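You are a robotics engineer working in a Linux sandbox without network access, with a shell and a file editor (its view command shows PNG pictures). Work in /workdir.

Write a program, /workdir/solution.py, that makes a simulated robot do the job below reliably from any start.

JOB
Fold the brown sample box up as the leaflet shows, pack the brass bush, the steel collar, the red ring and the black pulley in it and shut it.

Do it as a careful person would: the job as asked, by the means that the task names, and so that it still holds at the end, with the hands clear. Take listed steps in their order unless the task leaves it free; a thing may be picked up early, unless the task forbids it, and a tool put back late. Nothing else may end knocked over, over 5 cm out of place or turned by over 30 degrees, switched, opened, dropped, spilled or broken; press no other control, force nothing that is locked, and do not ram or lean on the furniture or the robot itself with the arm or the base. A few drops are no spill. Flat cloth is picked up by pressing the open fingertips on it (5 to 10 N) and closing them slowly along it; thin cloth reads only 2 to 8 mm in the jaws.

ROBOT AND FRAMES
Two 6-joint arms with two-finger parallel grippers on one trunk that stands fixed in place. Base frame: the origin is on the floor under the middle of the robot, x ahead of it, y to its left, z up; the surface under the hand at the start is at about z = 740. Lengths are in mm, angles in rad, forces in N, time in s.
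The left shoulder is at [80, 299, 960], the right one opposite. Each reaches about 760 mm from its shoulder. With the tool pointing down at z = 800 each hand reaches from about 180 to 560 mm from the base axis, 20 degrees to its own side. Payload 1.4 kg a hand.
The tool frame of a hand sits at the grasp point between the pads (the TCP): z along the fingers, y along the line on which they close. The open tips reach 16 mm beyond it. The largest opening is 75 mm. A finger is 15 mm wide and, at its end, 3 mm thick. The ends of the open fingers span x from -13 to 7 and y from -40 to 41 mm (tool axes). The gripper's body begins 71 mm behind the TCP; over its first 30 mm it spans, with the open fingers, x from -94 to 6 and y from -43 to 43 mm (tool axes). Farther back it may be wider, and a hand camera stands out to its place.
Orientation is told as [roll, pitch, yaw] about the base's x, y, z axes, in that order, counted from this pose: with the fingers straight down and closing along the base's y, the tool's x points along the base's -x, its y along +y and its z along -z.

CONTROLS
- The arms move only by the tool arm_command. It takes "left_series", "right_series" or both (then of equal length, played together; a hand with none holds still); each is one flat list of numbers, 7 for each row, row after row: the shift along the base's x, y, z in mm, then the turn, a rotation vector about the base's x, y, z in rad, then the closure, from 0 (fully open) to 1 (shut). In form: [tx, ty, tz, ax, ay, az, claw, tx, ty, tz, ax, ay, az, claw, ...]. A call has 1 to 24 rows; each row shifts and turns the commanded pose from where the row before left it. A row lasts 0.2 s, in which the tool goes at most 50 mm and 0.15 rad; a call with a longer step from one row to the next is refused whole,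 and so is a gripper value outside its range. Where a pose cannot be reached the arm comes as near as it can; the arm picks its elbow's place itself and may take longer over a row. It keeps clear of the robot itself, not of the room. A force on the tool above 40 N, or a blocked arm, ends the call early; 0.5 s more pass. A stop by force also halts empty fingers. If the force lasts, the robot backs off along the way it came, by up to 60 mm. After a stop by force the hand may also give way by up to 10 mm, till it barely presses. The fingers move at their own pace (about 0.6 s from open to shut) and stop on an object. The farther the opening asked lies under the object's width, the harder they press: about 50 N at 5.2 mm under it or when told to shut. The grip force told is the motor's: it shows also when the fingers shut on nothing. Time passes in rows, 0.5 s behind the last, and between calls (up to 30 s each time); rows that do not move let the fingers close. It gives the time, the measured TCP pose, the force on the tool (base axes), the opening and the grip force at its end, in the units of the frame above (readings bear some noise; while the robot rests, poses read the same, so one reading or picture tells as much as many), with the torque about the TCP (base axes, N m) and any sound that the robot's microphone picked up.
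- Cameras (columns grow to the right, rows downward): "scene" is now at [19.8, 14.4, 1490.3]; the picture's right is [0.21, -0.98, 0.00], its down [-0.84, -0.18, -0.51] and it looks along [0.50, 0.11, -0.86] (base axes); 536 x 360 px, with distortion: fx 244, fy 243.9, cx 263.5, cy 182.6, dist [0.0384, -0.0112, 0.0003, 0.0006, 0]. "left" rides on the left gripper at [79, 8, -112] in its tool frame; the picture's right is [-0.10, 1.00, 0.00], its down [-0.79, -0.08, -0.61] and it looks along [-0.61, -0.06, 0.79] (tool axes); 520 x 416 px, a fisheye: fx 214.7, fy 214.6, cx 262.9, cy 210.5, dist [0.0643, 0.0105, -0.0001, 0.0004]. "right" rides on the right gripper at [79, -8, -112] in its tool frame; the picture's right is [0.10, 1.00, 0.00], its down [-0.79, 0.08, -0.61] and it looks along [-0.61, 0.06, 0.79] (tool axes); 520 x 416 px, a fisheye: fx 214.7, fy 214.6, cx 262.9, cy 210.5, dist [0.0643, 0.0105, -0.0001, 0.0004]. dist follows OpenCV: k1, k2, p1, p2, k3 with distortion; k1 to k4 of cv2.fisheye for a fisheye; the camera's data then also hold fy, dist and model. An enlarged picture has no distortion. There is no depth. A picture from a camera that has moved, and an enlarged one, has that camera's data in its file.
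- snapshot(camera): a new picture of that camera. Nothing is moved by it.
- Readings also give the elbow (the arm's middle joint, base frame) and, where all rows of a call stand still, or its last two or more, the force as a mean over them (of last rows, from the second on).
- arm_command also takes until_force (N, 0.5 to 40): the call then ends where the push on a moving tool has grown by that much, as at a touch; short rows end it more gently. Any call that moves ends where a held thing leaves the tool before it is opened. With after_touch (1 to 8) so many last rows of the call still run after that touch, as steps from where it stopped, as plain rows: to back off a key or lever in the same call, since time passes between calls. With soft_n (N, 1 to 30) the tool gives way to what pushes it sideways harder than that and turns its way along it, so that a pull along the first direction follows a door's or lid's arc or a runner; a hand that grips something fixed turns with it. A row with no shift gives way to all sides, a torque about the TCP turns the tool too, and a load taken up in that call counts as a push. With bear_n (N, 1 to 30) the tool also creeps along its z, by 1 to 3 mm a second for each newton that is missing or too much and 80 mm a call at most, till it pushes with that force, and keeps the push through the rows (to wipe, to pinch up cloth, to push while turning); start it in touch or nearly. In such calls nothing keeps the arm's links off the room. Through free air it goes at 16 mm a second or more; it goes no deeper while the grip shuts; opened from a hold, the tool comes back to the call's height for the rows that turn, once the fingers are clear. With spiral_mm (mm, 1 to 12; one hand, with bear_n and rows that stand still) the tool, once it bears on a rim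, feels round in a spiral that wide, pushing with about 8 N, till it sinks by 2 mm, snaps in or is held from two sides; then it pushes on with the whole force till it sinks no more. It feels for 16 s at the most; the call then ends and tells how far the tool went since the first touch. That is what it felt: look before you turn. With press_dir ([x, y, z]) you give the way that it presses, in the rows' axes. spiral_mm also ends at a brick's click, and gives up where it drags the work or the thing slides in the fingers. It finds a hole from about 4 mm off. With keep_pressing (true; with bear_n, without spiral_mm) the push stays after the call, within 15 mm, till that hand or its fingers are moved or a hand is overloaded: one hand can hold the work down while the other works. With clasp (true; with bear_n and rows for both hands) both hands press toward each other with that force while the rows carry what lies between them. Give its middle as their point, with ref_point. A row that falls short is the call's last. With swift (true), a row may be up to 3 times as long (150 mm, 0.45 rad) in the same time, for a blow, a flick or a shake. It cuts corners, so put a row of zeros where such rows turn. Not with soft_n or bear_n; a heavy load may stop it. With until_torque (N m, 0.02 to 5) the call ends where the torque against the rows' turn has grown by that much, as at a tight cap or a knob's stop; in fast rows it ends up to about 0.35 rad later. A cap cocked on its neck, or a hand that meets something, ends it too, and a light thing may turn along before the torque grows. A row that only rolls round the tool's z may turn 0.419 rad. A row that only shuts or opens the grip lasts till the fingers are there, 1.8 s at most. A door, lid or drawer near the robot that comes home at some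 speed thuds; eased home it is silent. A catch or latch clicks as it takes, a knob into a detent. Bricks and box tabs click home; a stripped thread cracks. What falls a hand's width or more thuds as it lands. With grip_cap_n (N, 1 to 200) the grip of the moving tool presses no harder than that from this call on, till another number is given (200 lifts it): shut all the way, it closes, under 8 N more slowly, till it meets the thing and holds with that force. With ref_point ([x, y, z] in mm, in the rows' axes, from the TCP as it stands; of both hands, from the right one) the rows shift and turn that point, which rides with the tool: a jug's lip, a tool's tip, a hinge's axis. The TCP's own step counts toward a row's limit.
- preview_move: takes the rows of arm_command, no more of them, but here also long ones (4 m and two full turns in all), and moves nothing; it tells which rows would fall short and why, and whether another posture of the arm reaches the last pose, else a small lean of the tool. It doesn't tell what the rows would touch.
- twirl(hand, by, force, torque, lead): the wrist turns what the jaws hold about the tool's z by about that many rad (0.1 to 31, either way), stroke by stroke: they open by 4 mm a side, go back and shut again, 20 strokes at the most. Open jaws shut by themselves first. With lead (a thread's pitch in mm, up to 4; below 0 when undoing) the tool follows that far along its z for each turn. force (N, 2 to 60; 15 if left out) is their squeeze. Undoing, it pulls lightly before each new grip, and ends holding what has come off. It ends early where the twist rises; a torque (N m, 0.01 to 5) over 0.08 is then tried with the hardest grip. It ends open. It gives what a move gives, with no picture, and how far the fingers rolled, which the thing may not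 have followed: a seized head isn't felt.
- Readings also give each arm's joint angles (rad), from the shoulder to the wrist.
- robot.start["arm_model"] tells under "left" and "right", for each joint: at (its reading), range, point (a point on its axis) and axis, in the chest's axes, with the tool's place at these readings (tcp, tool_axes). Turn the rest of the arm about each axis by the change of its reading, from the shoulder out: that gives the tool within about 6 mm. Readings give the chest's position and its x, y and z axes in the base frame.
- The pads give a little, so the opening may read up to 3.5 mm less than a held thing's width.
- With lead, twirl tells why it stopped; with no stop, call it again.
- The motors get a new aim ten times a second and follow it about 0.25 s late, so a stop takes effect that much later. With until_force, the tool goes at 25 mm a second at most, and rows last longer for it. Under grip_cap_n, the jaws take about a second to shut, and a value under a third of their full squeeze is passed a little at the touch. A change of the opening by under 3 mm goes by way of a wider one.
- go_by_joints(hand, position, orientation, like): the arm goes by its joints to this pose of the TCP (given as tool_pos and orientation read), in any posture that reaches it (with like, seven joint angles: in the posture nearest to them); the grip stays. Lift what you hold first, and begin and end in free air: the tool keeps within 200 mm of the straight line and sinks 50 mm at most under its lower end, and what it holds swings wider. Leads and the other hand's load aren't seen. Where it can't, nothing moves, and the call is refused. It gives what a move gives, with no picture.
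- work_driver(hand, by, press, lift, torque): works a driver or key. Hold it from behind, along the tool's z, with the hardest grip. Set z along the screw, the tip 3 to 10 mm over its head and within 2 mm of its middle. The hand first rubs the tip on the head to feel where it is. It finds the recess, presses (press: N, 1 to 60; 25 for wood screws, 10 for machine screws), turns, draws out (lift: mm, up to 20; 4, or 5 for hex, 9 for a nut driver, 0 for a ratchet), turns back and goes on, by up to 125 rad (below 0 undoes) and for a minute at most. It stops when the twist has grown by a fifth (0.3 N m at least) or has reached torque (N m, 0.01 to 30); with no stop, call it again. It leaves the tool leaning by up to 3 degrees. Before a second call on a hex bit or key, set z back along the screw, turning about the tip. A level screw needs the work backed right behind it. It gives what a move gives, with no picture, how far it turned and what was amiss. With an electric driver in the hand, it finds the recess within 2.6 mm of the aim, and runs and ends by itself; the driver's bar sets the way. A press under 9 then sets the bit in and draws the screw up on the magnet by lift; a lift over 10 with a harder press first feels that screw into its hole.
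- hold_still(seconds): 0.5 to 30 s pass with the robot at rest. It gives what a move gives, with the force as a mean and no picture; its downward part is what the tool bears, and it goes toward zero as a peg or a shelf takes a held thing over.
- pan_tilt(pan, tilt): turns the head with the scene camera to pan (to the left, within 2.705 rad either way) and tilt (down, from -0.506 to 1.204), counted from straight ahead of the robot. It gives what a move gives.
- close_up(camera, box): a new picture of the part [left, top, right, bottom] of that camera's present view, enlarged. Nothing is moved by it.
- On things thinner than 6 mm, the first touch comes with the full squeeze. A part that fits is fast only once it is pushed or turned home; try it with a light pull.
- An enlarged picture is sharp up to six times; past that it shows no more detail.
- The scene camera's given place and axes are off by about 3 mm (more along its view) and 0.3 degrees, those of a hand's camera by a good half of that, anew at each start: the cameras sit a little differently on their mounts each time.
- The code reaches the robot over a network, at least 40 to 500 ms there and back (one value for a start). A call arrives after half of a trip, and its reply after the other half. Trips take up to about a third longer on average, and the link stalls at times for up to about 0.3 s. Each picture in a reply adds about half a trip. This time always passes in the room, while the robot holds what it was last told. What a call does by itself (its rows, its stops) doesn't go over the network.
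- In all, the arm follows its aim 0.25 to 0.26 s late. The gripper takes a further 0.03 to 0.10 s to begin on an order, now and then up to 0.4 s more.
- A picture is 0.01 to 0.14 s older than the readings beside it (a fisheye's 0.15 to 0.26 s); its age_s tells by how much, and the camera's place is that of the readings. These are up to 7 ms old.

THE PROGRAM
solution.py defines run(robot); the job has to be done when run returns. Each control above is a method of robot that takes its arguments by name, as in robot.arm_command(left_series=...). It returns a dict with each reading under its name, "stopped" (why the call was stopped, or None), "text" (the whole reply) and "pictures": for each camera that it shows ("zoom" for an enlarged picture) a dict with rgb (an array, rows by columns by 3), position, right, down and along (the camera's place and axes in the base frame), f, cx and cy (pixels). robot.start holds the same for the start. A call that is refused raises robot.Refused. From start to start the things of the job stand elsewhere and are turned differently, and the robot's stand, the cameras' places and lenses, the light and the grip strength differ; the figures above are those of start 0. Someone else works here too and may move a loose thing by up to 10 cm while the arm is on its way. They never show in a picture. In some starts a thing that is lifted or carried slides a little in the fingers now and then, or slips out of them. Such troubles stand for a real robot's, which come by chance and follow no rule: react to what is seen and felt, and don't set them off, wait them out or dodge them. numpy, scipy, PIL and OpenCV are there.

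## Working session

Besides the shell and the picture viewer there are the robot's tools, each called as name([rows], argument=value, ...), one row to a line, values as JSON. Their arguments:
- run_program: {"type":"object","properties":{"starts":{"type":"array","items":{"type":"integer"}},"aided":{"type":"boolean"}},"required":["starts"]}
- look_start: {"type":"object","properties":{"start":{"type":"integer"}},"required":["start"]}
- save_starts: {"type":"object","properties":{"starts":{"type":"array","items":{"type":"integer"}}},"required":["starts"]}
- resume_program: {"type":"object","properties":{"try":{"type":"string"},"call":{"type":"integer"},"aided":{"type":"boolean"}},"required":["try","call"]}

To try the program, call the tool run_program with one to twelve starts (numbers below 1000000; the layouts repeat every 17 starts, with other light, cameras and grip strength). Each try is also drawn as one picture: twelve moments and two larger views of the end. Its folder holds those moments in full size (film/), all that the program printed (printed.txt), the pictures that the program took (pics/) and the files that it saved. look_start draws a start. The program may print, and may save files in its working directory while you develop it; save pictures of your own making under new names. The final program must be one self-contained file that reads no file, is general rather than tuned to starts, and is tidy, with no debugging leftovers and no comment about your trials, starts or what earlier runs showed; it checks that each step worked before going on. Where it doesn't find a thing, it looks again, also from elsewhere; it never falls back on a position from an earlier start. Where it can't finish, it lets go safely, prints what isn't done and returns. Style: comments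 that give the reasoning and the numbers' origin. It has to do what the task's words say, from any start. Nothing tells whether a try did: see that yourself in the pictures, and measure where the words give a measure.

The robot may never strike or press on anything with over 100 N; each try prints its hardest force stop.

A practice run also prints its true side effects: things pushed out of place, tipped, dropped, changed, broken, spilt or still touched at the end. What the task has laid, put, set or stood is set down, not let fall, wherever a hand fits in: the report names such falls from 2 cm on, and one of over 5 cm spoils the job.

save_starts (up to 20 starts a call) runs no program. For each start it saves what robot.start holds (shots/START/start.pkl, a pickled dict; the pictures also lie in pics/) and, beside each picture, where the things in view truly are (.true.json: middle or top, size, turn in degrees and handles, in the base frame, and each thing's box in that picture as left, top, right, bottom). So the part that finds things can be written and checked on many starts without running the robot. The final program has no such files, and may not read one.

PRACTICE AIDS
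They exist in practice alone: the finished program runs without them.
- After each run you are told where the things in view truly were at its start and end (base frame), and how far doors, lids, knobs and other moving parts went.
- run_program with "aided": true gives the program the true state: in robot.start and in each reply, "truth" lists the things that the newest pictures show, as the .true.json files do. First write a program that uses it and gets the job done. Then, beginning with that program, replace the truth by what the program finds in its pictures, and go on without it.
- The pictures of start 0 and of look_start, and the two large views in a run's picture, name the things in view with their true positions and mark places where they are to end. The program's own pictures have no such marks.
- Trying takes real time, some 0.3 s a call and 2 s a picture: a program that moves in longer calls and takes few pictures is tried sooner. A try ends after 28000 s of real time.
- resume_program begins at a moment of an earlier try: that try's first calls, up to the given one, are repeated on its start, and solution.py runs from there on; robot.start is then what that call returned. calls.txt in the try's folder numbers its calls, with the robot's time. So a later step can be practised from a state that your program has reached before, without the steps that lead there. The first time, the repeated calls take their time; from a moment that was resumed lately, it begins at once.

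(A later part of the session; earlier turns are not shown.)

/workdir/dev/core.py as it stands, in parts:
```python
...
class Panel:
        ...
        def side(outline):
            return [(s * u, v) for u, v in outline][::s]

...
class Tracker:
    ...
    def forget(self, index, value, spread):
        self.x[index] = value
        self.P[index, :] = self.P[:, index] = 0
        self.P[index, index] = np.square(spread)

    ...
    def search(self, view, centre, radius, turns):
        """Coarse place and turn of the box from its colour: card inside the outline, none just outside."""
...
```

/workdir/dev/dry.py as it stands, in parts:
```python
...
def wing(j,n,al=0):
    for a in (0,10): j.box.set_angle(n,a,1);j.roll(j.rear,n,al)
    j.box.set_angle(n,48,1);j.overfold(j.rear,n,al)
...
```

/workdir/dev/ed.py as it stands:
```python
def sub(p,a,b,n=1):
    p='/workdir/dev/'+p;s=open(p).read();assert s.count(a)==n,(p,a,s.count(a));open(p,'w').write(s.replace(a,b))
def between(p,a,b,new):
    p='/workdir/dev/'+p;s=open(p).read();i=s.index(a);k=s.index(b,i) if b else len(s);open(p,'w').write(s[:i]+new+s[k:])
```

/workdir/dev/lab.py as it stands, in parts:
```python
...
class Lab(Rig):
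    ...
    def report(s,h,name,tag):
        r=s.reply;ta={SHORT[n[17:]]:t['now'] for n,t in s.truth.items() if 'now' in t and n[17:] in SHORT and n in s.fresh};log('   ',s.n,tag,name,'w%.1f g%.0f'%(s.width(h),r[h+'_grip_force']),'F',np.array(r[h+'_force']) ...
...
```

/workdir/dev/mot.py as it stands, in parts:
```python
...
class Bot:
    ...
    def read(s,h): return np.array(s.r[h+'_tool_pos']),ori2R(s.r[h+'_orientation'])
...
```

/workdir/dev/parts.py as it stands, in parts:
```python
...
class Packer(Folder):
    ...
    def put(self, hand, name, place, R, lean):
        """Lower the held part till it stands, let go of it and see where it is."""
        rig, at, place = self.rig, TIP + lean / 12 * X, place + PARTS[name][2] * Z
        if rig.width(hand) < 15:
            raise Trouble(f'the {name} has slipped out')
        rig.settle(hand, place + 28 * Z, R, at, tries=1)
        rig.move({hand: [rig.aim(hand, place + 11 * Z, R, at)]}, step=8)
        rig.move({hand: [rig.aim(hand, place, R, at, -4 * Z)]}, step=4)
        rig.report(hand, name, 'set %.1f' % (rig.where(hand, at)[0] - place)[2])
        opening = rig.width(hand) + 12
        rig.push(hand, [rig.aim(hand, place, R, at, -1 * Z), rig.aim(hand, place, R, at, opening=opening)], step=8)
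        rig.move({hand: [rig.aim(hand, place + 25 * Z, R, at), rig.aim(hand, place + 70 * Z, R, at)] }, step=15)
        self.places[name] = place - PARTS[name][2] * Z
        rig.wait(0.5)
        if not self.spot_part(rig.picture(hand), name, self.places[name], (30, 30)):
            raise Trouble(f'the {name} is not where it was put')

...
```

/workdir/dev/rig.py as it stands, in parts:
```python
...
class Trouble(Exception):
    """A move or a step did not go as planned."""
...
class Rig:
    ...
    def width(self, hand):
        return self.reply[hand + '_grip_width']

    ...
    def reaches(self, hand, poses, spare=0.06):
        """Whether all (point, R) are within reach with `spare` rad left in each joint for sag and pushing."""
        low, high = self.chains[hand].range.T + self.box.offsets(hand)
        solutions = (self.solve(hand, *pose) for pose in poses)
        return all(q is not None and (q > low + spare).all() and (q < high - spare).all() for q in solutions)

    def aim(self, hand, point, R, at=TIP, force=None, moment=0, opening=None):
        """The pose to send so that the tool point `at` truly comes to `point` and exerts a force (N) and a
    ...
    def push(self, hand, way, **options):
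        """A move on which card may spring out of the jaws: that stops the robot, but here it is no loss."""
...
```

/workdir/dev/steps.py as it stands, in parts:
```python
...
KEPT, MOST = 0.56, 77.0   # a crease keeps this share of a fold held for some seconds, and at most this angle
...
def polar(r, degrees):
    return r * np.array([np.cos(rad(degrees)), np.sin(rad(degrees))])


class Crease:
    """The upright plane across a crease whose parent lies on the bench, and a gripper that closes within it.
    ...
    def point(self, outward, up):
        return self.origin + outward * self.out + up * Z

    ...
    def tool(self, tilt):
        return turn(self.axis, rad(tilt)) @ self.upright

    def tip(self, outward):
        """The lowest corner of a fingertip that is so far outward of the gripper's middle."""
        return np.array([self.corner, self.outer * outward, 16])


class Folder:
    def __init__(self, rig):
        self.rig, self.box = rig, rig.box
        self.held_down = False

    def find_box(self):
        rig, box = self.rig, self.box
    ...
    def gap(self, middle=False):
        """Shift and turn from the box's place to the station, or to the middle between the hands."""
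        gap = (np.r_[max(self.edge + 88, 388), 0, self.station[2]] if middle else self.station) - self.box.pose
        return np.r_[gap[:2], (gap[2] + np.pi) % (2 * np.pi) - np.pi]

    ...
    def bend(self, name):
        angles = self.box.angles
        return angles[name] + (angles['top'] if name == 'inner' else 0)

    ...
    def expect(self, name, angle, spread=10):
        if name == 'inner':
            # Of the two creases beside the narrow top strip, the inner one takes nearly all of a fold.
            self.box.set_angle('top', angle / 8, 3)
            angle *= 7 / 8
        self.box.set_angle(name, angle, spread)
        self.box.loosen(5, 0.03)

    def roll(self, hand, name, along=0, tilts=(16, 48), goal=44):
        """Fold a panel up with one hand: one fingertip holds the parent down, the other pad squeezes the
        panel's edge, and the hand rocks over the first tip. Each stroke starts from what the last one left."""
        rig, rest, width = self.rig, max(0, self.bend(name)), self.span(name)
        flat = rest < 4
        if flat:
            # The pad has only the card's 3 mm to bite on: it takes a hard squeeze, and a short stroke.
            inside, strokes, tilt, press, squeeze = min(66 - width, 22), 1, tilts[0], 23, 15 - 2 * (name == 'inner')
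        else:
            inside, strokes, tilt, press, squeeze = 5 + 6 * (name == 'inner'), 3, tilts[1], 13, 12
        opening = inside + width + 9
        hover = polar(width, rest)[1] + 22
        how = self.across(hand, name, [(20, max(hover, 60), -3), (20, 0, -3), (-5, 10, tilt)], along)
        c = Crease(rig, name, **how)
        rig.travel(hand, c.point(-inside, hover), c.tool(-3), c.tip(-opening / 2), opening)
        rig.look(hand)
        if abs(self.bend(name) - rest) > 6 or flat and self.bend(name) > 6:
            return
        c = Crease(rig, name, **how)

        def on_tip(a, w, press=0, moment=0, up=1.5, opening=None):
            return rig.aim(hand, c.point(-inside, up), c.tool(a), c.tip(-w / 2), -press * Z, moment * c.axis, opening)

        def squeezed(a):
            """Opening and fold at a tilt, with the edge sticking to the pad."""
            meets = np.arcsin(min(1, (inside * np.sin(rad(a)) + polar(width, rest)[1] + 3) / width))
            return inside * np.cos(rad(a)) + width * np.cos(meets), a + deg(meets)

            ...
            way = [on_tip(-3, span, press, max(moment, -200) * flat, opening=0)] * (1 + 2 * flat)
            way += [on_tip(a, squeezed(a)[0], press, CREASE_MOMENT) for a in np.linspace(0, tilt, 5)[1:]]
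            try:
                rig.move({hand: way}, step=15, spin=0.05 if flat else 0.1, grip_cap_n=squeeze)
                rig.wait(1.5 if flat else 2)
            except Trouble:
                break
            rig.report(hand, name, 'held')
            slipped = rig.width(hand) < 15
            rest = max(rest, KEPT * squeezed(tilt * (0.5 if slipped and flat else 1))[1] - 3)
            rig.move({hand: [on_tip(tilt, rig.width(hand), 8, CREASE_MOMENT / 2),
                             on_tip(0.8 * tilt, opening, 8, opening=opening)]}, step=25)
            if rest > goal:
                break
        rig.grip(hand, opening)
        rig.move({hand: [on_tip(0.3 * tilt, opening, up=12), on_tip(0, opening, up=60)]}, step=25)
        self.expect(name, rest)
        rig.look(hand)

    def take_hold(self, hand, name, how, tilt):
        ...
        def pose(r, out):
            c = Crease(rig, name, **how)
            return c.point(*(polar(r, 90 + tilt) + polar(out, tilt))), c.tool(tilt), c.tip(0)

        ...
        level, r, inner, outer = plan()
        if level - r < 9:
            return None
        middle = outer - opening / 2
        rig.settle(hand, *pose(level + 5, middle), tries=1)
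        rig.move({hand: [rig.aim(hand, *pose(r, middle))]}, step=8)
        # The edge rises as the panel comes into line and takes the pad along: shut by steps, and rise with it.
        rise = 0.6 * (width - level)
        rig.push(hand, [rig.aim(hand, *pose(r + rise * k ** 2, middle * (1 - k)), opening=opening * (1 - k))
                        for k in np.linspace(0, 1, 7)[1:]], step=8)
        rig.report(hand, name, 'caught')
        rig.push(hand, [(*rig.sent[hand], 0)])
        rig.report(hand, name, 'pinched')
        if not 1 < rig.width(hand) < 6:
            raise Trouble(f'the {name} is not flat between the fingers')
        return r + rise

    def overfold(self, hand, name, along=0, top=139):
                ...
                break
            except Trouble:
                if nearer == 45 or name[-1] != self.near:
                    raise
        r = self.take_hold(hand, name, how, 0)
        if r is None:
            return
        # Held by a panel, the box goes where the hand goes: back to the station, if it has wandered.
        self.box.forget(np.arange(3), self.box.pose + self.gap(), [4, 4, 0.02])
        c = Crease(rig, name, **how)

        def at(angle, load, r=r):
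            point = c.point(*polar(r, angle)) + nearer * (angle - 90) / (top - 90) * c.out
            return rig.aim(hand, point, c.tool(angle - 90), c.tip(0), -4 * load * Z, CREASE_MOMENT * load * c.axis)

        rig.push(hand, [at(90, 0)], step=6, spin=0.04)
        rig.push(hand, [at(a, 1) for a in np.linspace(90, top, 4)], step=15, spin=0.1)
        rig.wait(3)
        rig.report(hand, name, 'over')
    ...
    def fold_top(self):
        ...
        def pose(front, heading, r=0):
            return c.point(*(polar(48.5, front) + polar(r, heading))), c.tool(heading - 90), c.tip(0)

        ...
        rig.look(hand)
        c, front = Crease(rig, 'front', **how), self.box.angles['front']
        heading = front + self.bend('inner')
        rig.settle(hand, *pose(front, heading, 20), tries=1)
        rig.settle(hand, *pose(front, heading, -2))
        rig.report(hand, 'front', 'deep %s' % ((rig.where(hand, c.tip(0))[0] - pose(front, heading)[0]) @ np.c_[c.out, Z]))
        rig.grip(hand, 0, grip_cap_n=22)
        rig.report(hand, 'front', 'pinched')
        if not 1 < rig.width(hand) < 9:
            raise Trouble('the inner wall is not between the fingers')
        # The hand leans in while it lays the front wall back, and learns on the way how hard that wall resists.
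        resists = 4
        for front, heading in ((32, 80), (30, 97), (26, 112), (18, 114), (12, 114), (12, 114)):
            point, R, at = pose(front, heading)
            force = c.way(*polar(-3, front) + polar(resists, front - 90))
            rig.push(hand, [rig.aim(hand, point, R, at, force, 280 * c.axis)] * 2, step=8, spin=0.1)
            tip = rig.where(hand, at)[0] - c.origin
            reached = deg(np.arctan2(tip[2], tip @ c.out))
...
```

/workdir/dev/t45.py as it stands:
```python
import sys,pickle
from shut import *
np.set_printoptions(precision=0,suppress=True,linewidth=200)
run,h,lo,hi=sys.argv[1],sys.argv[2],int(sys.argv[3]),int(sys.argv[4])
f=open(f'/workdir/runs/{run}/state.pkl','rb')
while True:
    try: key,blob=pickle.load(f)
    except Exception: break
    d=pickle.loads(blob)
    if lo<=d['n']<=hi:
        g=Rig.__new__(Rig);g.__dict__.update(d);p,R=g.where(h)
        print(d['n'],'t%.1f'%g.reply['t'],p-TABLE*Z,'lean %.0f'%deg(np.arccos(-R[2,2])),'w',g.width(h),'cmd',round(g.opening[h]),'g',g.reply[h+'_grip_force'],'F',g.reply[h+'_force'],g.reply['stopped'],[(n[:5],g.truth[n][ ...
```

```bash
cd /workdir; cat > dev/t47.py <<'EOF'
import re,glob,sys,collections
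import numpy as np
AB={'side+':'s+','side-':'s-','wing+':'w+','wing-':'w-','flap':'fl','inner':'in'}
rows=[]
for f in sorted(glob.glob('/workdir/runs/%s_start*/log.txt'%sys.argv[1])):
    L=open(f).read().split('\n');last=None
    for i,l in enumerate(L):
        m=re.match(r'\s+(\d+) (shut|held) (side.|wing.|flap|inner) w([\d.]+) g(\d+)',l)
        if not m: continue
        n=m[3];a=re.search(re.escape(AB[n])+r'=([-\d.]+)',l);a=float(a[1]) if a else 0
        if m[2]=='shut': last=(n,float(m[4]),a)
        elif last and last[0]==n:
            after=None
            for l2 in L[i+1:i+4]:
                if ' shut ' in l2 or 'look' in l2:
                    q=re.search(re.escape(AB[n])+r'=[-\d.]+\(([-\d.]+)\)',l2) or re.search(re.escape(AB[n])+r'=([-\d.]+)',l2)
                    e=re.search(re.escape(AB[n])+r'=([-\d.]+)\(',l2)
                    after=(float(q[1]) if q else 0, float(e[1]) if e else None);break
            rows.append((f.split('/')[-2],int(m[1]),n,last[1],last[2],float(m[4]),int(m[5]),a,after));last=None
for n in ('side','wing','flap','inne'):
  for flat in (1,0):
    R=[r for r in rows if r[2][:4]==n and ((r[3]>(53 if n!='side' else 55) and r[4]<6) ==flat)]
    print(n,'flat' if flat else 'soft',len(R))
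    if flat: print('  held->rest', sorted(round(r[8][0]) for r in R if r[5]>15 and r[8]));print('  slip (w,rest,est)',[(r[5],r[8]) for r in R if r[5]<=15])
    else: print('  held from', sorted(round(r[4]) for r in R if r[5]>15)[:25]);print('  slip (from,w,rest)',[(r[4],r[5],r[8] and r[8][0]) for r in R if r[5]<=15 and r[0]!='090_start130'])
EOF
python3 dev/t47.py '0[89][03-9]'; grep -h -B1 -E 'not flat' runs/090_start*/log.txt | grep pinched | cut -c1-100; grep -h -E ' (caught|pinched) (wing|side|flap)' runs/090_start*/log.txt | awk '{print $2,$3,$4,$5}' | paste - - | sort | awk '{printf "%s %s %s %s %s | ", $2,$3,$4,$7,$8}'
```

```text
side flat 72
  held->rest [5, 5, 6, 7, 7, 7, 7, 8, 8, 8, 8, 8, 8, 8, 8, 8, 8, 8, 8, 8, 8, 8, 8, 8, 8, 8, 8, 8, 8, 8, 9, 9, 9, 9, 9, 9, 9, 9, 9, 9, 9, 9, 9, 9, 9, 9, 9, 9, 9, 9, 9, 10, 10, 10]
  slip (w,rest,est) [(14.5, (5.0, 4.0)), (11.7, (5.0, 6.0)), (4.4, (6.0, 5.0)), (11.6, (5.0, 6.0)), (3.1, (8.0, 5.0)), (7.0, (0, None)), (12.7, (6.0, 7.0)), (0.0, (5.0, 6.0)), (14.5, (5.0, 4.0)), (7.8, (5.0, 6.0)), (6.3, (0, None)), (14.0, (6.0, 7.0)), (14.5, (6.0, 5.0)), (0.0, (0.0, 4.0)), (6.8, (4.0, 7.0)), (9.9, (6.0, 3.0)), (0.0, (6.0, 6.0)), (13.3, (6.0, 6.0))]
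side soft 143
  held from [4, 5, 5, 5, 5, 6, 6, 6, 6, 6, 7, 7, 7, 7, 7, 7, 7, 7, 7, 8, 8, 8, 8, 8, 8]
  slip (from,w,rest) [(9.1, 0.0, 7.4), (35.6, 2.7, 76.0), (9.0, 0.0, 9.9), (8.2, 0.0, 10.1), (36.7, 7.9, 69.0), (8.9, 0.0, 7.2), (9.7, 0.0, 7.5), (5.4, 0.0, 5.1), (36.0, 2.7, 73.0), (8.6, 0.0, 9.5), (4.1, 0.0, 13.8), (6.2, 14.4, 7.0), (10.1, 0.0, 10.0), (34.3, 2.9, 69.0), (9.2, 0.0, 7.7)]
wing flat 68
  held->rest [5, 7, 7, 8, 8, 9, 9, 9, 9, 9, 9, 9, 10, 10, 10, 10, 10, 10, 10, 10, 10, 10, 10, 10, 10, 10, 10, 10, 10, 11, 11, 11, 11, 11, 11, 11, 11, 11, 11, 11, 11, 11, 11, 11, 11, 11, 11, 11, 12, 12, 12, 12]
  slip (w,rest,est) [(5.3, (0.0, 2.0)), (3.0, (0, None)), (2.3, (4.0, 2.0)), (0.0, (6.0, 8.0)), (9.6, (9.0, 10.0)), (0.0, (8.0, 10.0)), (0.0, (4.0, 5.0)), (0.0, (5.0, 6.0)), (0.0, (0.0, 5.0)), (0.0, (1.0, 3.0)), (0.0, (4.0, 8.0)), (11.7, (1.0, 2.0)), (0.7, (0.0, 3.0)), (0.0, (1.0, 3.0)), (5.5, (3.0, 4.0)), (0.0, (0, None))]
wing soft 137
  held from [4, 5, 5, 7, 8, 8, 8, 9, 9, 9, 9, 9, 9, 9, 9, 10, 10, 10, 10, 10, 10, 10, 10, 11, 11]
  slip (from,w,rest) [(54.9, 11.6, 64.0), (35.2, 2.5, 74.0), (33.9, 2.7, 74.0), (11.2, 0.0, 8.9), (38.0, 10.6, 66.0), (43.0, 4.3, 73.0), (41.1, 2.3, 74.0), (31.5, 2.3, 70.0), (4.7, 0.0, 0), (0, 0.0, 3.0), (4.3, 0.0, 0), (36.4, 2.6, 75.0), (0, 0.0, 0), (0, 0.0, 0), (48.3, 4.1, 72.0), (34.6, 2.6, 76.0)]
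flap flat 28
  held->rest [7, 7, 7, 8, 10, 10, 10, 10, 10, 10, 10, 10, 10, 10, 11, 11, 11, 11, 11, 11, 11, 11, 11, 11, 11, 11, 11, 11]
  slip (w,rest,est) []
flap soft 54
  held from [6, 6, 7, 7, 8, 10, 10, 10, 10, 10, 10, 10, 10, 10, 10, 11, 11, 11, 11, 11, 11, 11, 11, 11, 12]
  slip (from,w,rest) [(42.3, 14.6, 63.0), (59.5, 9.9, 67.0), (54.8, 10.7, 67.0), (11.4, 0.0, 6.5), (35.0, 3.7, 73.0)]
inne flat 40
  held->rest [-2, -1, 0, 0, 1, 1, 1, 1, 1, 1, 1, 1, 2, 2, 2, 2, 2, 3, 4, 4, 4, 5, 6, 6, 7, 7, 8, 9, 9, 10, 10, 11, 11, 12, 12, 12, 12, 12, 13, 16]
  slip (w,rest,est) []
inne soft 27
  held from [0, 0, 0, 0, 0, 0, 0, 0, 0, 0, 2, 2, 4, 4, 5, 6, 7, 7, 7, 10, 10, 10, 13, 14, 14]
  slip (from,w,rest) []
    483 pinched flap w6.6 g6 F [-0.9  1.1  2.5] M [-1.6 -0.1 -0.4] fl=72.9
    554 pinched wing- w7.1 g7 F [-1.4  0.1  1.2] M [ 0.  -0.9  0. ] w-=68.2
    684 pinched wing+ w6.7 g7 F [ 2.1 -0.6  2.2] M [-0.4  1.4 -0.1] w+=73.6
    173 pinched side- w6.5 g6 F [ 2.5 -0.7  3.2] M [0.  0.8 0.2] s-=78.9
    197 pinched side- w6.1 g7 F [ 1.5 -0.6  2.8] M [-0.3  1.4  0.2] s-=79.5
flap w2.0 g51 w2.0 g51 | flap w2.0 g53 w2.0 g53 | flap w2.1 g57 w2.1 g56 | flap w2.1 g57 w2.1 g57 | flap w2.1 g58 w2.1 g58 | flap w2.1 g58 w2.1 g58 | flap w2.1 g60 w2.1 g59 | flap w2.1 g60 w2.1 g60 | flap w2.1 g61 w2.1 g60 | flap w2.2 g51 w2.2 g51 | flap w2.2 g52 w2.0 g51 | flap w4.7 g7 w4.7 g7 | flap w5.7 g6 w5.7 g6 | flap w6.6 g6 w6.6 g6 | side+ w2.1 g55 w2.1 g55 | side+ w2.1 g56 w2.1 g58 | side+ w2.1 g58 w2.1 g58 | side+ w2.1 g60 w2.1 g60 | side+ w2.1 g60 w2.1 g60 | side+ w2.2 g51 w2.2 g51 | side+ w2.3 g32 w2.3 g32 | side+ w2.7 g11 w2.7 g11 | side+ w5.8 g6 w5.8 g6 | side- w2.2 g51 w2.2 g51 | side- w2.4 g58 w2.1 g58 | side- w2.7 g10 w2.7 g10 | side- w3.5 g6 w3.5 g7 | side- w3.9 g8 w3.9 g8 | side- w4.9 g7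 w4.9 g7 | side- w5.4 g8 w5.4 g8 | side- w6.1 g7 w6.1 g7 | side- w6.5 g6 w6.5 g6 | wing+ w2.1 g58 w2.1 g58 | wing+ w2.7 g21 w2.3 g21 | wing+ w3.0 g7 w3.0 g6 | wing+ w3.2 g8 w3.2 g7 | wing+ w6.7 g7 w6.7 g7 | wing- w2.0 g53 w2.0 g53 | wing- w2.7 g10 w2.7 g9 | wing- w3.6 g7 w3.6 g6 | wing- w3.9 g8 w3.9 g8 | wing- w4.3 g24 w2.2 g57 | wing- w4.4 g16 w4.4 g16 | wing- w4.9 g8 w4.9 g8 | wing- w5.0 g8 w5.0 g7 | wing- w7.1 g7 w7.1 g7 | 
```

```bash
cd /workdir; S='s/ (fr|to|in|fe[+-]|be[+-])=[-0-9]+(\([-0-9]+\))?//g'; for a in "130 36 42" "151 155 162" "134 428 436" "142 455 462" "134 118 126"; do set -- $a; echo == $1; awk -v lo=$2 -v hi=$3 '{n=-1; if (match($0,/#[0-9]+/)) n=substr($0,RSTART+1,RLENGTH-1)+0; else if (match($0,/[0-9]+/)) n=substr($0,RSTART,RLENGTH)+0; if (n>=lo && n<=hi) print substr($0,1,200)}' runs/090_start$1/log.txt | sed -E "$S"; done; cd dev; python3 t45.py 090_start130 right 34 42 collar; python3 t45.py 090_start151 left 154 160;  python3 t45.py 090_start142 right 456 461
```

```text
== 130
    39 set 0.3 steel collar w39.1 g55 F [-2.6  0.9  7.8] M [ 0.8 -0.9  0.5] 
   > 40 stopped in row 3 (right hand): the force on the tool passed its limit at 40 N (the readings are from after the stop); the commanded pose is now the measured one
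  !! 41 stopped in row 3 (right hand): the force on the tool passed its limit at 40 N (the readings are from after the stop); the commanded pose is now the measured one
    (self.roll if self.bend(name) < 38 else self.overfold)(hand, name, along)
== 151
    158 shut side- w52.0 g9 F [ 0.5 -0.1 11.8] M [0.1 3.1 0.4] s-=8.9
   > 159 stopped in row 6 (left hand): the force on the tool passed its limit at 40 N (the readings are from after the stop); the commanded pose is now the measured one
== 134
    428 held wing- w34.7 g12 F [-3.7 -0.2 17.4] M [-0.7  2.7 -0.1] w-=62.8
    432 shut wing- w34.7 g6 F [ 2.2 -0.4 10.9] M [0.  2.  0.2] w-=31.2
   > 433 stopped in row 10 (right hand): the arm was blocked; the commanded pose is now the measured one
== 142
    459 shut wing- w34.3 g8 F [-0.2  0.5 10.7] M [ 0.   1.9 -0.1] w-=7.1
   > 460 stopped in row 9 (right hand): the arm was blocked; the commanded pose is now the measured one
== 134
  look left 0.99 153 d0 #119 t192 box 424,136,182 (true 420,141,183 z1 tilt0) s+=44(43)
  look left 0.99 155 d0 #121 t194 box 424,136,182 (true 420,141,183 z1 tilt0) s+=43(43)
    124 caught side+ w2.3 g32 F [-0.1 -0.6  0.5] M [-0.4 -1.2 -0.1] s+=86.9
    125 pinched side+ w2.3 g32 F [-0.3 -0.8  1.1] M [-0.5 -1.1 -0.3] s+=86.9
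  !! 126 TROUBLE the left hand does not reach [349. 157. 757.] @ sides:200 stand_up:195 overfold:275 at:272 aim:95
34 t49.0 [ 522. -349.    1.] lean 29 w 39.1 cmd 0 g 54.5 F [-0.4, 1.3, 1.2] None [('steel', [533.0, -350.0, 749.0], True)]
35 t49.0 [ 522. -349.    1.] lean 29 w 39.1 cmd 0 g 54.5 F [-0.4, 1.3, 1.2] None [('steel', [533.0, -350.0, 749.0], True)]
36 t52.4 [ 284. -402.   36.] lean 29 w 39.1 cmd 0 g 54.5 F [-0.5, 0.1, -1.1] None [('steel', [294.0, -406.0, 783.0], True)]
37 t53.4 [ 290. -407.   29.] lean 30 w 39.1 cmd 0 g 54.3 F [0.3, -0.4, -1.5] None [('steel', [300.0, -410.0, 776.0], True)]
38 t54.6 [ 289. -409.   12.] lean 30 w 39.1 cmd 0 g 55.2 F [-0.3, -0.9, 0.2] None [('steel', [299.0, -412.0, 759.0], True)]
39 t56.4 [ 285. -407.    2.] lean 30 w 39.1 cmd 0 g 55.1 F [-2.6, 0.9, 7.8] None [('steel', [295.0, -411.0, 749.0], True)]
40 t57.8 [ 290. -408.    3.] lean 30 w 51.1 cmd 51 g 0.1 F [-0.4, -0.8, 0.1] stopped in row 3 (right hand): the force on the tool passed its limit at 40 N (the readings are from after the stop); the commanded pose is now the measured one [('steel', [297.0, -411.0, 748.0], True)]
41 t58.6 [ 290. -408.    3.] lean 30 w 51.1 cmd 51 g 0.0 F [-0.7, 0.8, 0.8] None [('steel', [297.0, -411.0, 748.0], True)]
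42 t60.0 [ 271. -387.   53.] lean 31 w 51.1 cmd 51 g 0.1 F [0.2, -0.7, -0.6] None [('steel', [297.0, -411.0, 748.0], True)]
154 t267.1 [527. 159.   8.] lean 3 w 61.9 cmd 62 g 0.1 F [-0.8, 0.4, 0.1] None []
155 t269.4 [526. 158.   0.] lean 4 w 61.9 cmd 62 g 0.1 F [-1.5, 0.3, 4.6] None []
156 t270.4 [526. 158.  -1.] lean 4 w 61.9 cmd 62 g 0.0 F [-4.2, 1.3, 7.0] None []
157 t271.3 [525. 157.  -1.] lean 3 w 61.9 cmd 62 g 0.1 F [1.4, -1.0, 15.3] None []
158 t277.1 [523. 157.  -1.] lean 4 w 52.0 cmd 0 g 8.9 F [0.5, -0.1, 11.8] None []
159 t278.9 [522. 158.   9.] lean 13 w 46.0 cmd 0 g 0.0 F [0.2, -0.2, -0.1] stopped in row 6 (left hand): the force on the tool passed its limit at 40 N (the readings are from after the stop); the commanded pose is now the measured one []
160 t279.9 [522. 158.   9.] lean 13 w 46.0 cmd 0 g 0.0 F [-0.8, -0.8, -0.2] None []
456 t805.1 [531. -69.   4.] lean 29 w 53.0 cmd 54 g 0.2 F [-0.7, -0.4, 4.9] None []
457 t806.0 [531. -70.   4.] lean 29 w 53.0 cmd 54 g 0.0 F [-0.9, 0.2, 6.7] None []
458 t807.2 [530. -70.   3.] lean 29 w 53.0 cmd 54 g 0.0 F [1.1, -0.8, 11.0] None []
459 t812.9 [531. -71.   3.] lean 29 w 34.3 cmd 0 g 8.1 F [-0.2, 0.5, 10.7] None []
460 t816.5 [541. -58.  13.] lean 55 w 0.0 cmd 0 g 26.1 F [0.2, 0.1, -1.3] stopped in row 9 (right hand): the arm was blocked; the commanded pose is now the measured one []
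461 t817.4 [537. -60.   8.] lean 54 w 0.0 cmd 0 g 25.3 F [-1.0, -0.3, 1.3] None []
```

```bash
cd /workdir/dev; cat > /tmp/e.py <<'EOF'
from ed import *
sub('steps.py',"opening=opening * (1 - k))","opening=opening * (1 - k) + 4 * k)")
sub('steps.py',"""        rig.report(hand, name, 'caught')
        rig.push(hand, [(*rig.sent[hand], 0)])
""","""        rig.report(hand, name, 'caught')
        # Fingers that feel 5 N take that for a hold and squeeze no harder: they have to ease off first.
        if rig.reply[hand + '_grip_force'] > 4.5:
            rig.push(hand, [(*rig.sent[hand], rig.width(hand) + 5)])
        rig.push(hand, [(*rig.sent[hand], 0)])
""")
sub('steps.py',"        if not 1 < rig.width(hand) < 6:\n            raise Trouble(f'the {name} is not flat","        if not 1 < rig.width(hand) < 9:\n            raise Trouble(f'the {name} is not flat")
sub('steps.py',"""        flat = rest < 4
""","""        # Seen from above, a few degrees look like a dozen; a pad that has slid off the edge tells better.
        flat = rest < (16 if self.slid_off == name else 4)
""")
sub('steps.py',"""        if abs(self.bend(name) - rest) > 6 or flat and self.bend(name) > 6:
            return
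        c = Crease(rig, name, **how)
""","""        if abs(self.bend(name) - rest) > 6 or flat and self.bend(name) > 6 and self.slid_off != name:
            return
        c, self.slid_off = Crease(rig, name, **how), None
        # Pitched and tilted too far, the hand would stand on its camera.
        tilt = min(tilt, 66 - 0.8 * how['pitch'])
""")
sub('steps.py',"""            slipped = rig.width(hand) < 15
            rest = max(rest, KEPT * squeezed(tilt * (0.5 if slipped and flat else 1))[1] - 3)
""","""            if rig.width(hand) < 1.5 and not flat:
                self.slid_off, rest = name, min(rest, 6) if rest < 20 else rest
            else:
                rest = max(rest, KEPT * squeezed(tilt * (0.5 if rig.width(hand) < 15 and flat else 1))[1] - 3)
""")
sub('steps.py',"""            if rest > goal:
                break
""","""            if rest > goal or self.slid_off:
                break
""")
sub('steps.py',"        self.expect(name, rest)\n","        self.expect(name, rest, 4 if self.slid_off else 10)\n")
sub('steps.py',"        self.held_down = False\n\n    def find_box","        self.held_down, self.slid_off = False, None\n\n    def find_box")
sub('steps.py',"""        self.box.forget(np.arange(3), self.box.pose + self.gap(), [4, 4, 0.02])
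        c = Crease(rig, name, **how)
""","""        start, gap = self.box.pose.copy(), self.gap()
        for share in (1, 0.5, 0):
            self.box.forget(np.arange(3), start + share * gap, [4, 4, 0.02])
            c = Crease(rig, name, **how)
            if rig.reaches(hand, [(c.point(*polar(r, top)) + nearer * c.out, c.tool(top - 90), c.tip(0))], 0.02):
                break
""")
sub('parts.py',"rig.aim(hand, place, R, at, opening=opening)], step=8)","rig.aim(hand, place + 2 * Z, R, at, opening=opening)], step=8)")
EOF
PYTHONPATH=. python3 /tmp/e.py; python3 -c "import shut"; grep -n "how = self.across(hand, name, \[(20" steps.py
```

```text
169:        how = self.across(hand, name, [(20, max(hover, 60), -3), (20, 0, -3), (-5, 10, tilt)], along)
```

run_program(starts=[130,140,143,144,145,146,147,148,149,150,152,153], aided=true)

```text
start 130: the program ran to its end; ended at 1435 s after 927 calls; force stops 2, the hardest at 40 N; side effects: none; picture: runs/091_start130/film.png
truly, at the start (base frame, mm): brown sample box middle [439.0, -64.0, 741.0], turned 21.0 degrees; brass bush middle [475.0, 361.0, 750.0], turned -2.0 degrees; brown sample box inside top [438.0, -62.0, 743.0], turned 21.0 degrees; steel collar middle [533.0, -351.0, 748.0], turned -146.0 degrees; red ring middle [325.0, -337.0, 749.0], turned 52.0 degrees; black pulley middle [552.0, 215.0, 749.0], turned -129.0 degrees; brown sample box left front ear middle [367.0, -201.0, 741.0], turned to -0.0 degrees (shut 90.0, open 0.0); brown sample box left side middle [331.0, -105.0, 741.0], turned to 0.0 degrees (shut 90.0, open 0.0); brown sample box front wall middle [474.0, -158.0, 741.0], turned to -0.0 degrees (shut 90.0, open 0.0); brown sample box wall top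 middle [484.0, -184.0, 741.0], turned to -0.0 degrees (shut 90.0, open 0.0); brown sample box inner wall middle [493.0, -209.0, 741.0], turned to 0.0 degrees (shut 90.0, open 0.0); brown sample box left lid wing middle [270.0, 86.0, 741.0], turned to 0.0 degrees (shut 90.0, open 0.0); brown sample box lid middle [370.0, 120.0, 741.0], turned to 0.0 degrees (shut 90.0, open 0.0); brown sample box lid flap middle [338.0, 205.0, 741.0], turned to 0.0 degrees (shut 90.0, open 0.0); brown sample box back wall middle [404.0, 30.0, 741.0], turned to -0.0 degrees (shut 90.0, open 0.0); brown sample box left back ear middle [296.0, -11.0, 741.0], turned to 0.0 degrees (shut 90.0, open 0.0)
truly, at the end (base frame, mm): brown sample box middle [393.0, -12.0, 741.0], turned 0.0 degrees; brass bush middle [426.0, 279.0, 750.0], turned -1.0 degrees; brown sample box inside top [393.0, -10.0, 743.0], turned 0.0 degrees; steel collar middle [425.0, -42.0, 751.0], turned -53.0 degrees; red ring middle [359.0, -41.0, 752.0], turned 148.0 degrees; black pulley middle [423.0, 17.0, 752.0], turned 151.0 degrees; brown sample box lid flap middle [394.0, 236.0, 836.0], turned to 79.2 degrees (shut 90.0, open 0.0); brown sample box left lid wing middle [304.0, 171.0, 807.0], turned to 78.8 degrees (shut 90.0, open 0.0); brown sample box lid middle [394.0, 175.0, 789.0], turned to -1.9 degrees (shut 90.0, open 0.0); brown sample box right lid wing middle [485.0, 170.0, 807.0], turned to 78.6 degrees (shut 90.0, open 0.0); brown sample box wall top middle [393.0, -85.0, 790.0], turned to 79.8 degrees (shut 90.0, open 0.0); brown sample box front wall middle [393.0, -88.0, 766.0], turned to 89.5 degrees (shut 90.0, open 0.0); brown sample box inner wall middle [393.0, -81.0, 767.0], turned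 to 99.2 degrees (shut 90.0, open 0.0); brown sample box back wall middle [394.0, 87.0, 752.0], turned to 24.8 degrees (shut 90.0, open 0.0); brown sample box left back ear middle [328.0, 66.0, 766.0], turned to 80.9 degrees (shut 90.0, open 0.0); brown sample box right back ear middle [459.0, 66.0, 766.0], turned to 80.9 degrees (shut 90.0, open 0.0)
truly, parts that move: brown sample box left front ear turns from 90 (shut) to 0 (open) degrees: -0 at the start, -6.7 to 137.1 on the way, 89.6 at the end; brown sample box left side turns from 90 (shut) to 0 (open) degrees: 0 at the start, 0 to 139.3 on the way, 88.7 at the end; brown sample box front wall turns from 90 (shut) to 0 (open) degrees: -0 at the start, -1.3 to 92.3 on the way, 89.5 at the end; brown sample box wall top turns from 90 (shut) to 0 (open) degrees: -0 at the start, -0.2 to 97.5 on the way, 79.8 at the end; brown sample box inner wall turns from 90 (shut) to 0 (open) degrees: 0 at the start, 0 to 109.2 on the way, 99.2 at the end; brown sample box left lid wing turns from 90 (shut) to 0 (open) degrees: 0 at the start, 0 to 138.3 on the way, 78.8 at the end; brown sample box lid turns from 90 (shut) to 0 (open) degrees: 0 at the start, -1.9 to 11.4 on the way, -1.9 at the end; brown sample box lid flap turns from 90 (shut) to 0 (open) degrees: 0 at the start, 0 to 140 on the way, 79.2 at the end

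start 140: the program ran to its end; ended at 1181 s after 640 calls; force stops 1, the hardest at 40 N; side effects: none; picture: runs/091_start140/film.png
truly, at the start (base frame, mm): brown sample box middle [420.0, 141.0, 741.0], turned 160.0 degrees; brass bush middle [537.0, 473.0, 750.0], turned -142.0 degrees; brown sample box inside top [419.0, 139.0, 743.0], turned 160.0 degrees; steel collar middle [467.0, -186.0, 748.0], turned 2.0 degrees; red ring middle [365.0, -230.0, 749.0], turned 121.0 degrees; black pulley middle [430.0, 438.0, 749.0], turned -95.0 degrees; brown sample box right lid wing middle [254.0, -11.0, 741.0], turned to 0.0 degrees (shut 90.0, open 0.0); brown sample box lid middle [354.0, -44.0, 741.0], turned to 0.0 degrees (shut 90.0, open 0.0); brown sample box lid flap middle [323.0, -130.0, 741.0], turned to 0.0 degrees (shut 90.0, open 0.0); brown sample box right back ear middle [277.0, 85.0, 741.0], turned to 0.0 degrees (shut 90.0, open 0.0); brown sample box back wall middle [386.0, 46.0, 741.0], turned to -0.0 degrees (shut 90.0, open 0.0); brown sample box left lid wing middle [452.0, -82.0, 741.0], turned to 0.0 degrees (shut 90.0, open 0.0); brown sample box left back ear middle [495.0, 8.0, 741.0], turned to 0.0 degrees (shut 90.0, open 0.0); brown sample box right side middle [311.0, 180.0, 741.0], turned to 0.0 degrees (shut 90.0, open 0.0); brown sample box right front ear middle [346.0, 276.0, 741.0], turned to -0.0 degrees (shut 90.0, open 0.0); brown sample box left side middle [529.0, 102.0, 741.0], turned to 0.0 degrees (shut 90.0, open 0.0)
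truly, at the end (base frame, mm): brown sample box inside top [387.0, 11.0, 743.0], turned 175.0 degrees; brown sample box wall top middle [394.0, 86.0, 790.0], turned to 79.2 degrees (shut 90.0, open 0.0); brown sample box front wall middle [394.0, 90.0, 766.0], turned to 89.5 degrees (shut 90.0, open 0.0); brown sample box inner wall middle [393.0, 83.0, 767.0], turned to 99.8 degrees (shut 90.0, open 0.0); brown sample box back wall middle [380.0, -63.0, 766.0], turned to 90.4 degrees (shut 90.0, open 0.0); brown sample box right side middle [295.0, 22.0, 766.0], turned to 89.6 degrees (shut 90.0, open 0.0); brown sample box right lid wing middle [299.0, 19.0, 768.0], turned to 87.8 degrees (shut 90.0, open 0.0); brown sample box lid middle [386.0, 9.0, 786.0], turned to 92.2 degrees (shut 90.0, open 0.0); brown sample box left side middle [478.0, 5.0, 766.0], turned to 89.9 degrees (shut 90.0, open 0.0); box leaflet middle [688.0, 137.0, 873.0], turned -89.0 degrees
truly, parts that move: brown sample box right lid wing turns from 90 (shut) to 0 (open) degrees: 0 at the start, 0 to 137.4 on the way, 87.8 at the end; brown sample box lid turns from 90 (shut) to 0 (open) degrees: 0 at the start, -1.7 to 92.2 on the way, 92.2 at the end; brown sample box lid flap turns from 90 (shut) to 0 (open) degrees: 0 at the start, 0 to 139.4 on the way, 88.1 at the end; brown sample box right back ear turns from 90 (shut) to 0 (open) degrees: 0 at the start, -3.8 to 137.6 on the way, 92 at the end; brown sample box back wall turns from 90 (shut) to 0 (open) degrees: -0 at the start, -3.1 to 90.5 on the way, 90.4 at the end; brown sample box left lid wing turns from 90 (shut) to 0 (open) degrees: 0 at the start, 0 to 138.9 on the way, 87.8 at the end; brown sample box left back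 ear turns from 90 (shut) to 0 (open) degrees: 0 at the start, -5.3 to 136 on the way, 89.9 at the end; brown sample box right side turns from 90 (shut) to 0 (open) degrees: 0 at the start, 0 to 137.2 on the way, 89.6 at the end

start 143: the program ran to its end; ended at 1060 s after 651 calls; force stops 0; side effects: none; picture: runs/091_start143/film.png
truly, at the start (base frame, mm): brown sample box middle [399.0, -6.0, 741.0], turned 162.0 degrees; brass bush middle [635.0, 208.0, 750.0], turned -150.0 degrees; brown sample box inside top [399.0, -8.0, 743.0], turned 162.0 degrees; steel collar middle [315.0, -366.0, 748.0], turned -100.0 degrees; red ring middle [278.0, -453.0, 749.0], turned -47.0 degrees; black pulley middle [450.0, 275.0, 749.0], turned 121.0 degrees; brown sample box right front ear middle [320.0, 127.0, 741.0], turned to -0.0 degrees (shut 90.0, open 0.0); brown sample box right side middle [289.0, 29.0, 741.0], turned to 0.0 degrees (shut 90.0, open 0.0); brown sample box front wall middle [430.0, 90.0, 741.0], turned to -0.0 degrees (shut 90.0, open 0.0); brown sample box wall top middle [438.0, 116.0, 741.0], turned to -0.0 degrees (shut 90.0, open 0.0); brown sample box inner wall middle [446.0, 141.0, 741.0], turned to 0.0 degrees (shut 90.0, open 0.0); brown sample box right back ear middle [259.0, -66.0, 741.0], turned to 0.0 degrees (shut 90.0, open 0.0); brown sample box right lid wing middle [238.0, -164.0, 741.0], turned to 0.0 degrees (shut 90.0, open 0.0); brown sample box lid middle [339.0, -193.0, 741.0], turned to 0.0 degrees (shut 90.0, open 0.0); brown sample box back wall middle [368.0, -102.0, 741.0], turned to -0.0 degrees (shut 90.0, open 0.0); brown sample box lid flap middle [312.0, -280.0, 741.0],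 turned to 0.0 degrees (shut 90.0, open 0.0)
truly, at the end (base frame, mm): brown sample box inside top [398.0, 12.0, 743.0], turned 177.0 degrees; brown sample box wall top middle [402.0, 87.0, 790.0], turned to 79.5 degrees (shut 90.0, open 0.0); brown sample box front wall middle [402.0, 90.0, 766.0], turned to 89.5 degrees (shut 90.0, open 0.0); brown sample box inner wall middle [402.0, 83.0, 767.0], turned to 99.5 degrees (shut 90.0, open 0.0); brown sample box back wall middle [394.0, -63.0, 766.0], turned to 90.5 degrees (shut 90.0, open 0.0); brown sample box right side middle [307.0, 18.0, 766.0], turned to 89.5 degrees (shut 90.0, open 0.0); brown sample box right lid wing middle [311.0, 16.0, 768.0], turned to 87.8 degrees (shut 90.0, open 0.0); brown sample box lid middle [398.0, 9.0, 786.0], turned to 92.2 degrees (shut 90.0, open 0.0); brown sample box left side middle [490.0, 9.0, 766.0], turned to 89.5 degrees (shut 90.0, open 0.0)
truly, parts that move: brown sample box right front ear turns from 90 (shut) to 0 (open) degrees: -0 at the start, -5 to 137.1 on the way, 89.6 at the end; brown sample box right side turns from 90 (shut) to 0 (open) degrees: 0 at the start, 0 to 138.1 on the way, 89.5 at the end; brown sample box front wall turns from 90 (shut) to 0 (open) degrees: -0 at the start, -0.3 to 91.7 on the way, 89.5 at the end; brown sample box wall top turns from 90 (shut) to 0 (open) degrees: -0 at the start, -0.1 to 97.9 on the way, 79.5 at the end; brown sample box inner wall turns from 90 (shut) to 0 (open) degrees: 0 at the start, 0 to 110.8 on the way, 99.5 at the end; brown sample box right back ear turns from 90 (shut) to 0 (open) degrees: 0 at the start, -5.1 to 135.7 on the way, 90 at the end; brown sample box right lid wing turns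 from 90 (shut) to 0 (open) degrees: 0 at the start, 0 to 138.9 on the way, 87.8 at the end; brown sample box lid turns from 90 (shut) to 0 (open) degrees: 0 at the start, -1.8 to 92.2 on the way, 92.2 at the end

start 144: the program ran to its end; ended at 1376 s after 750 calls; force stops 0; side effects: none; picture: runs/091_start144/film.png
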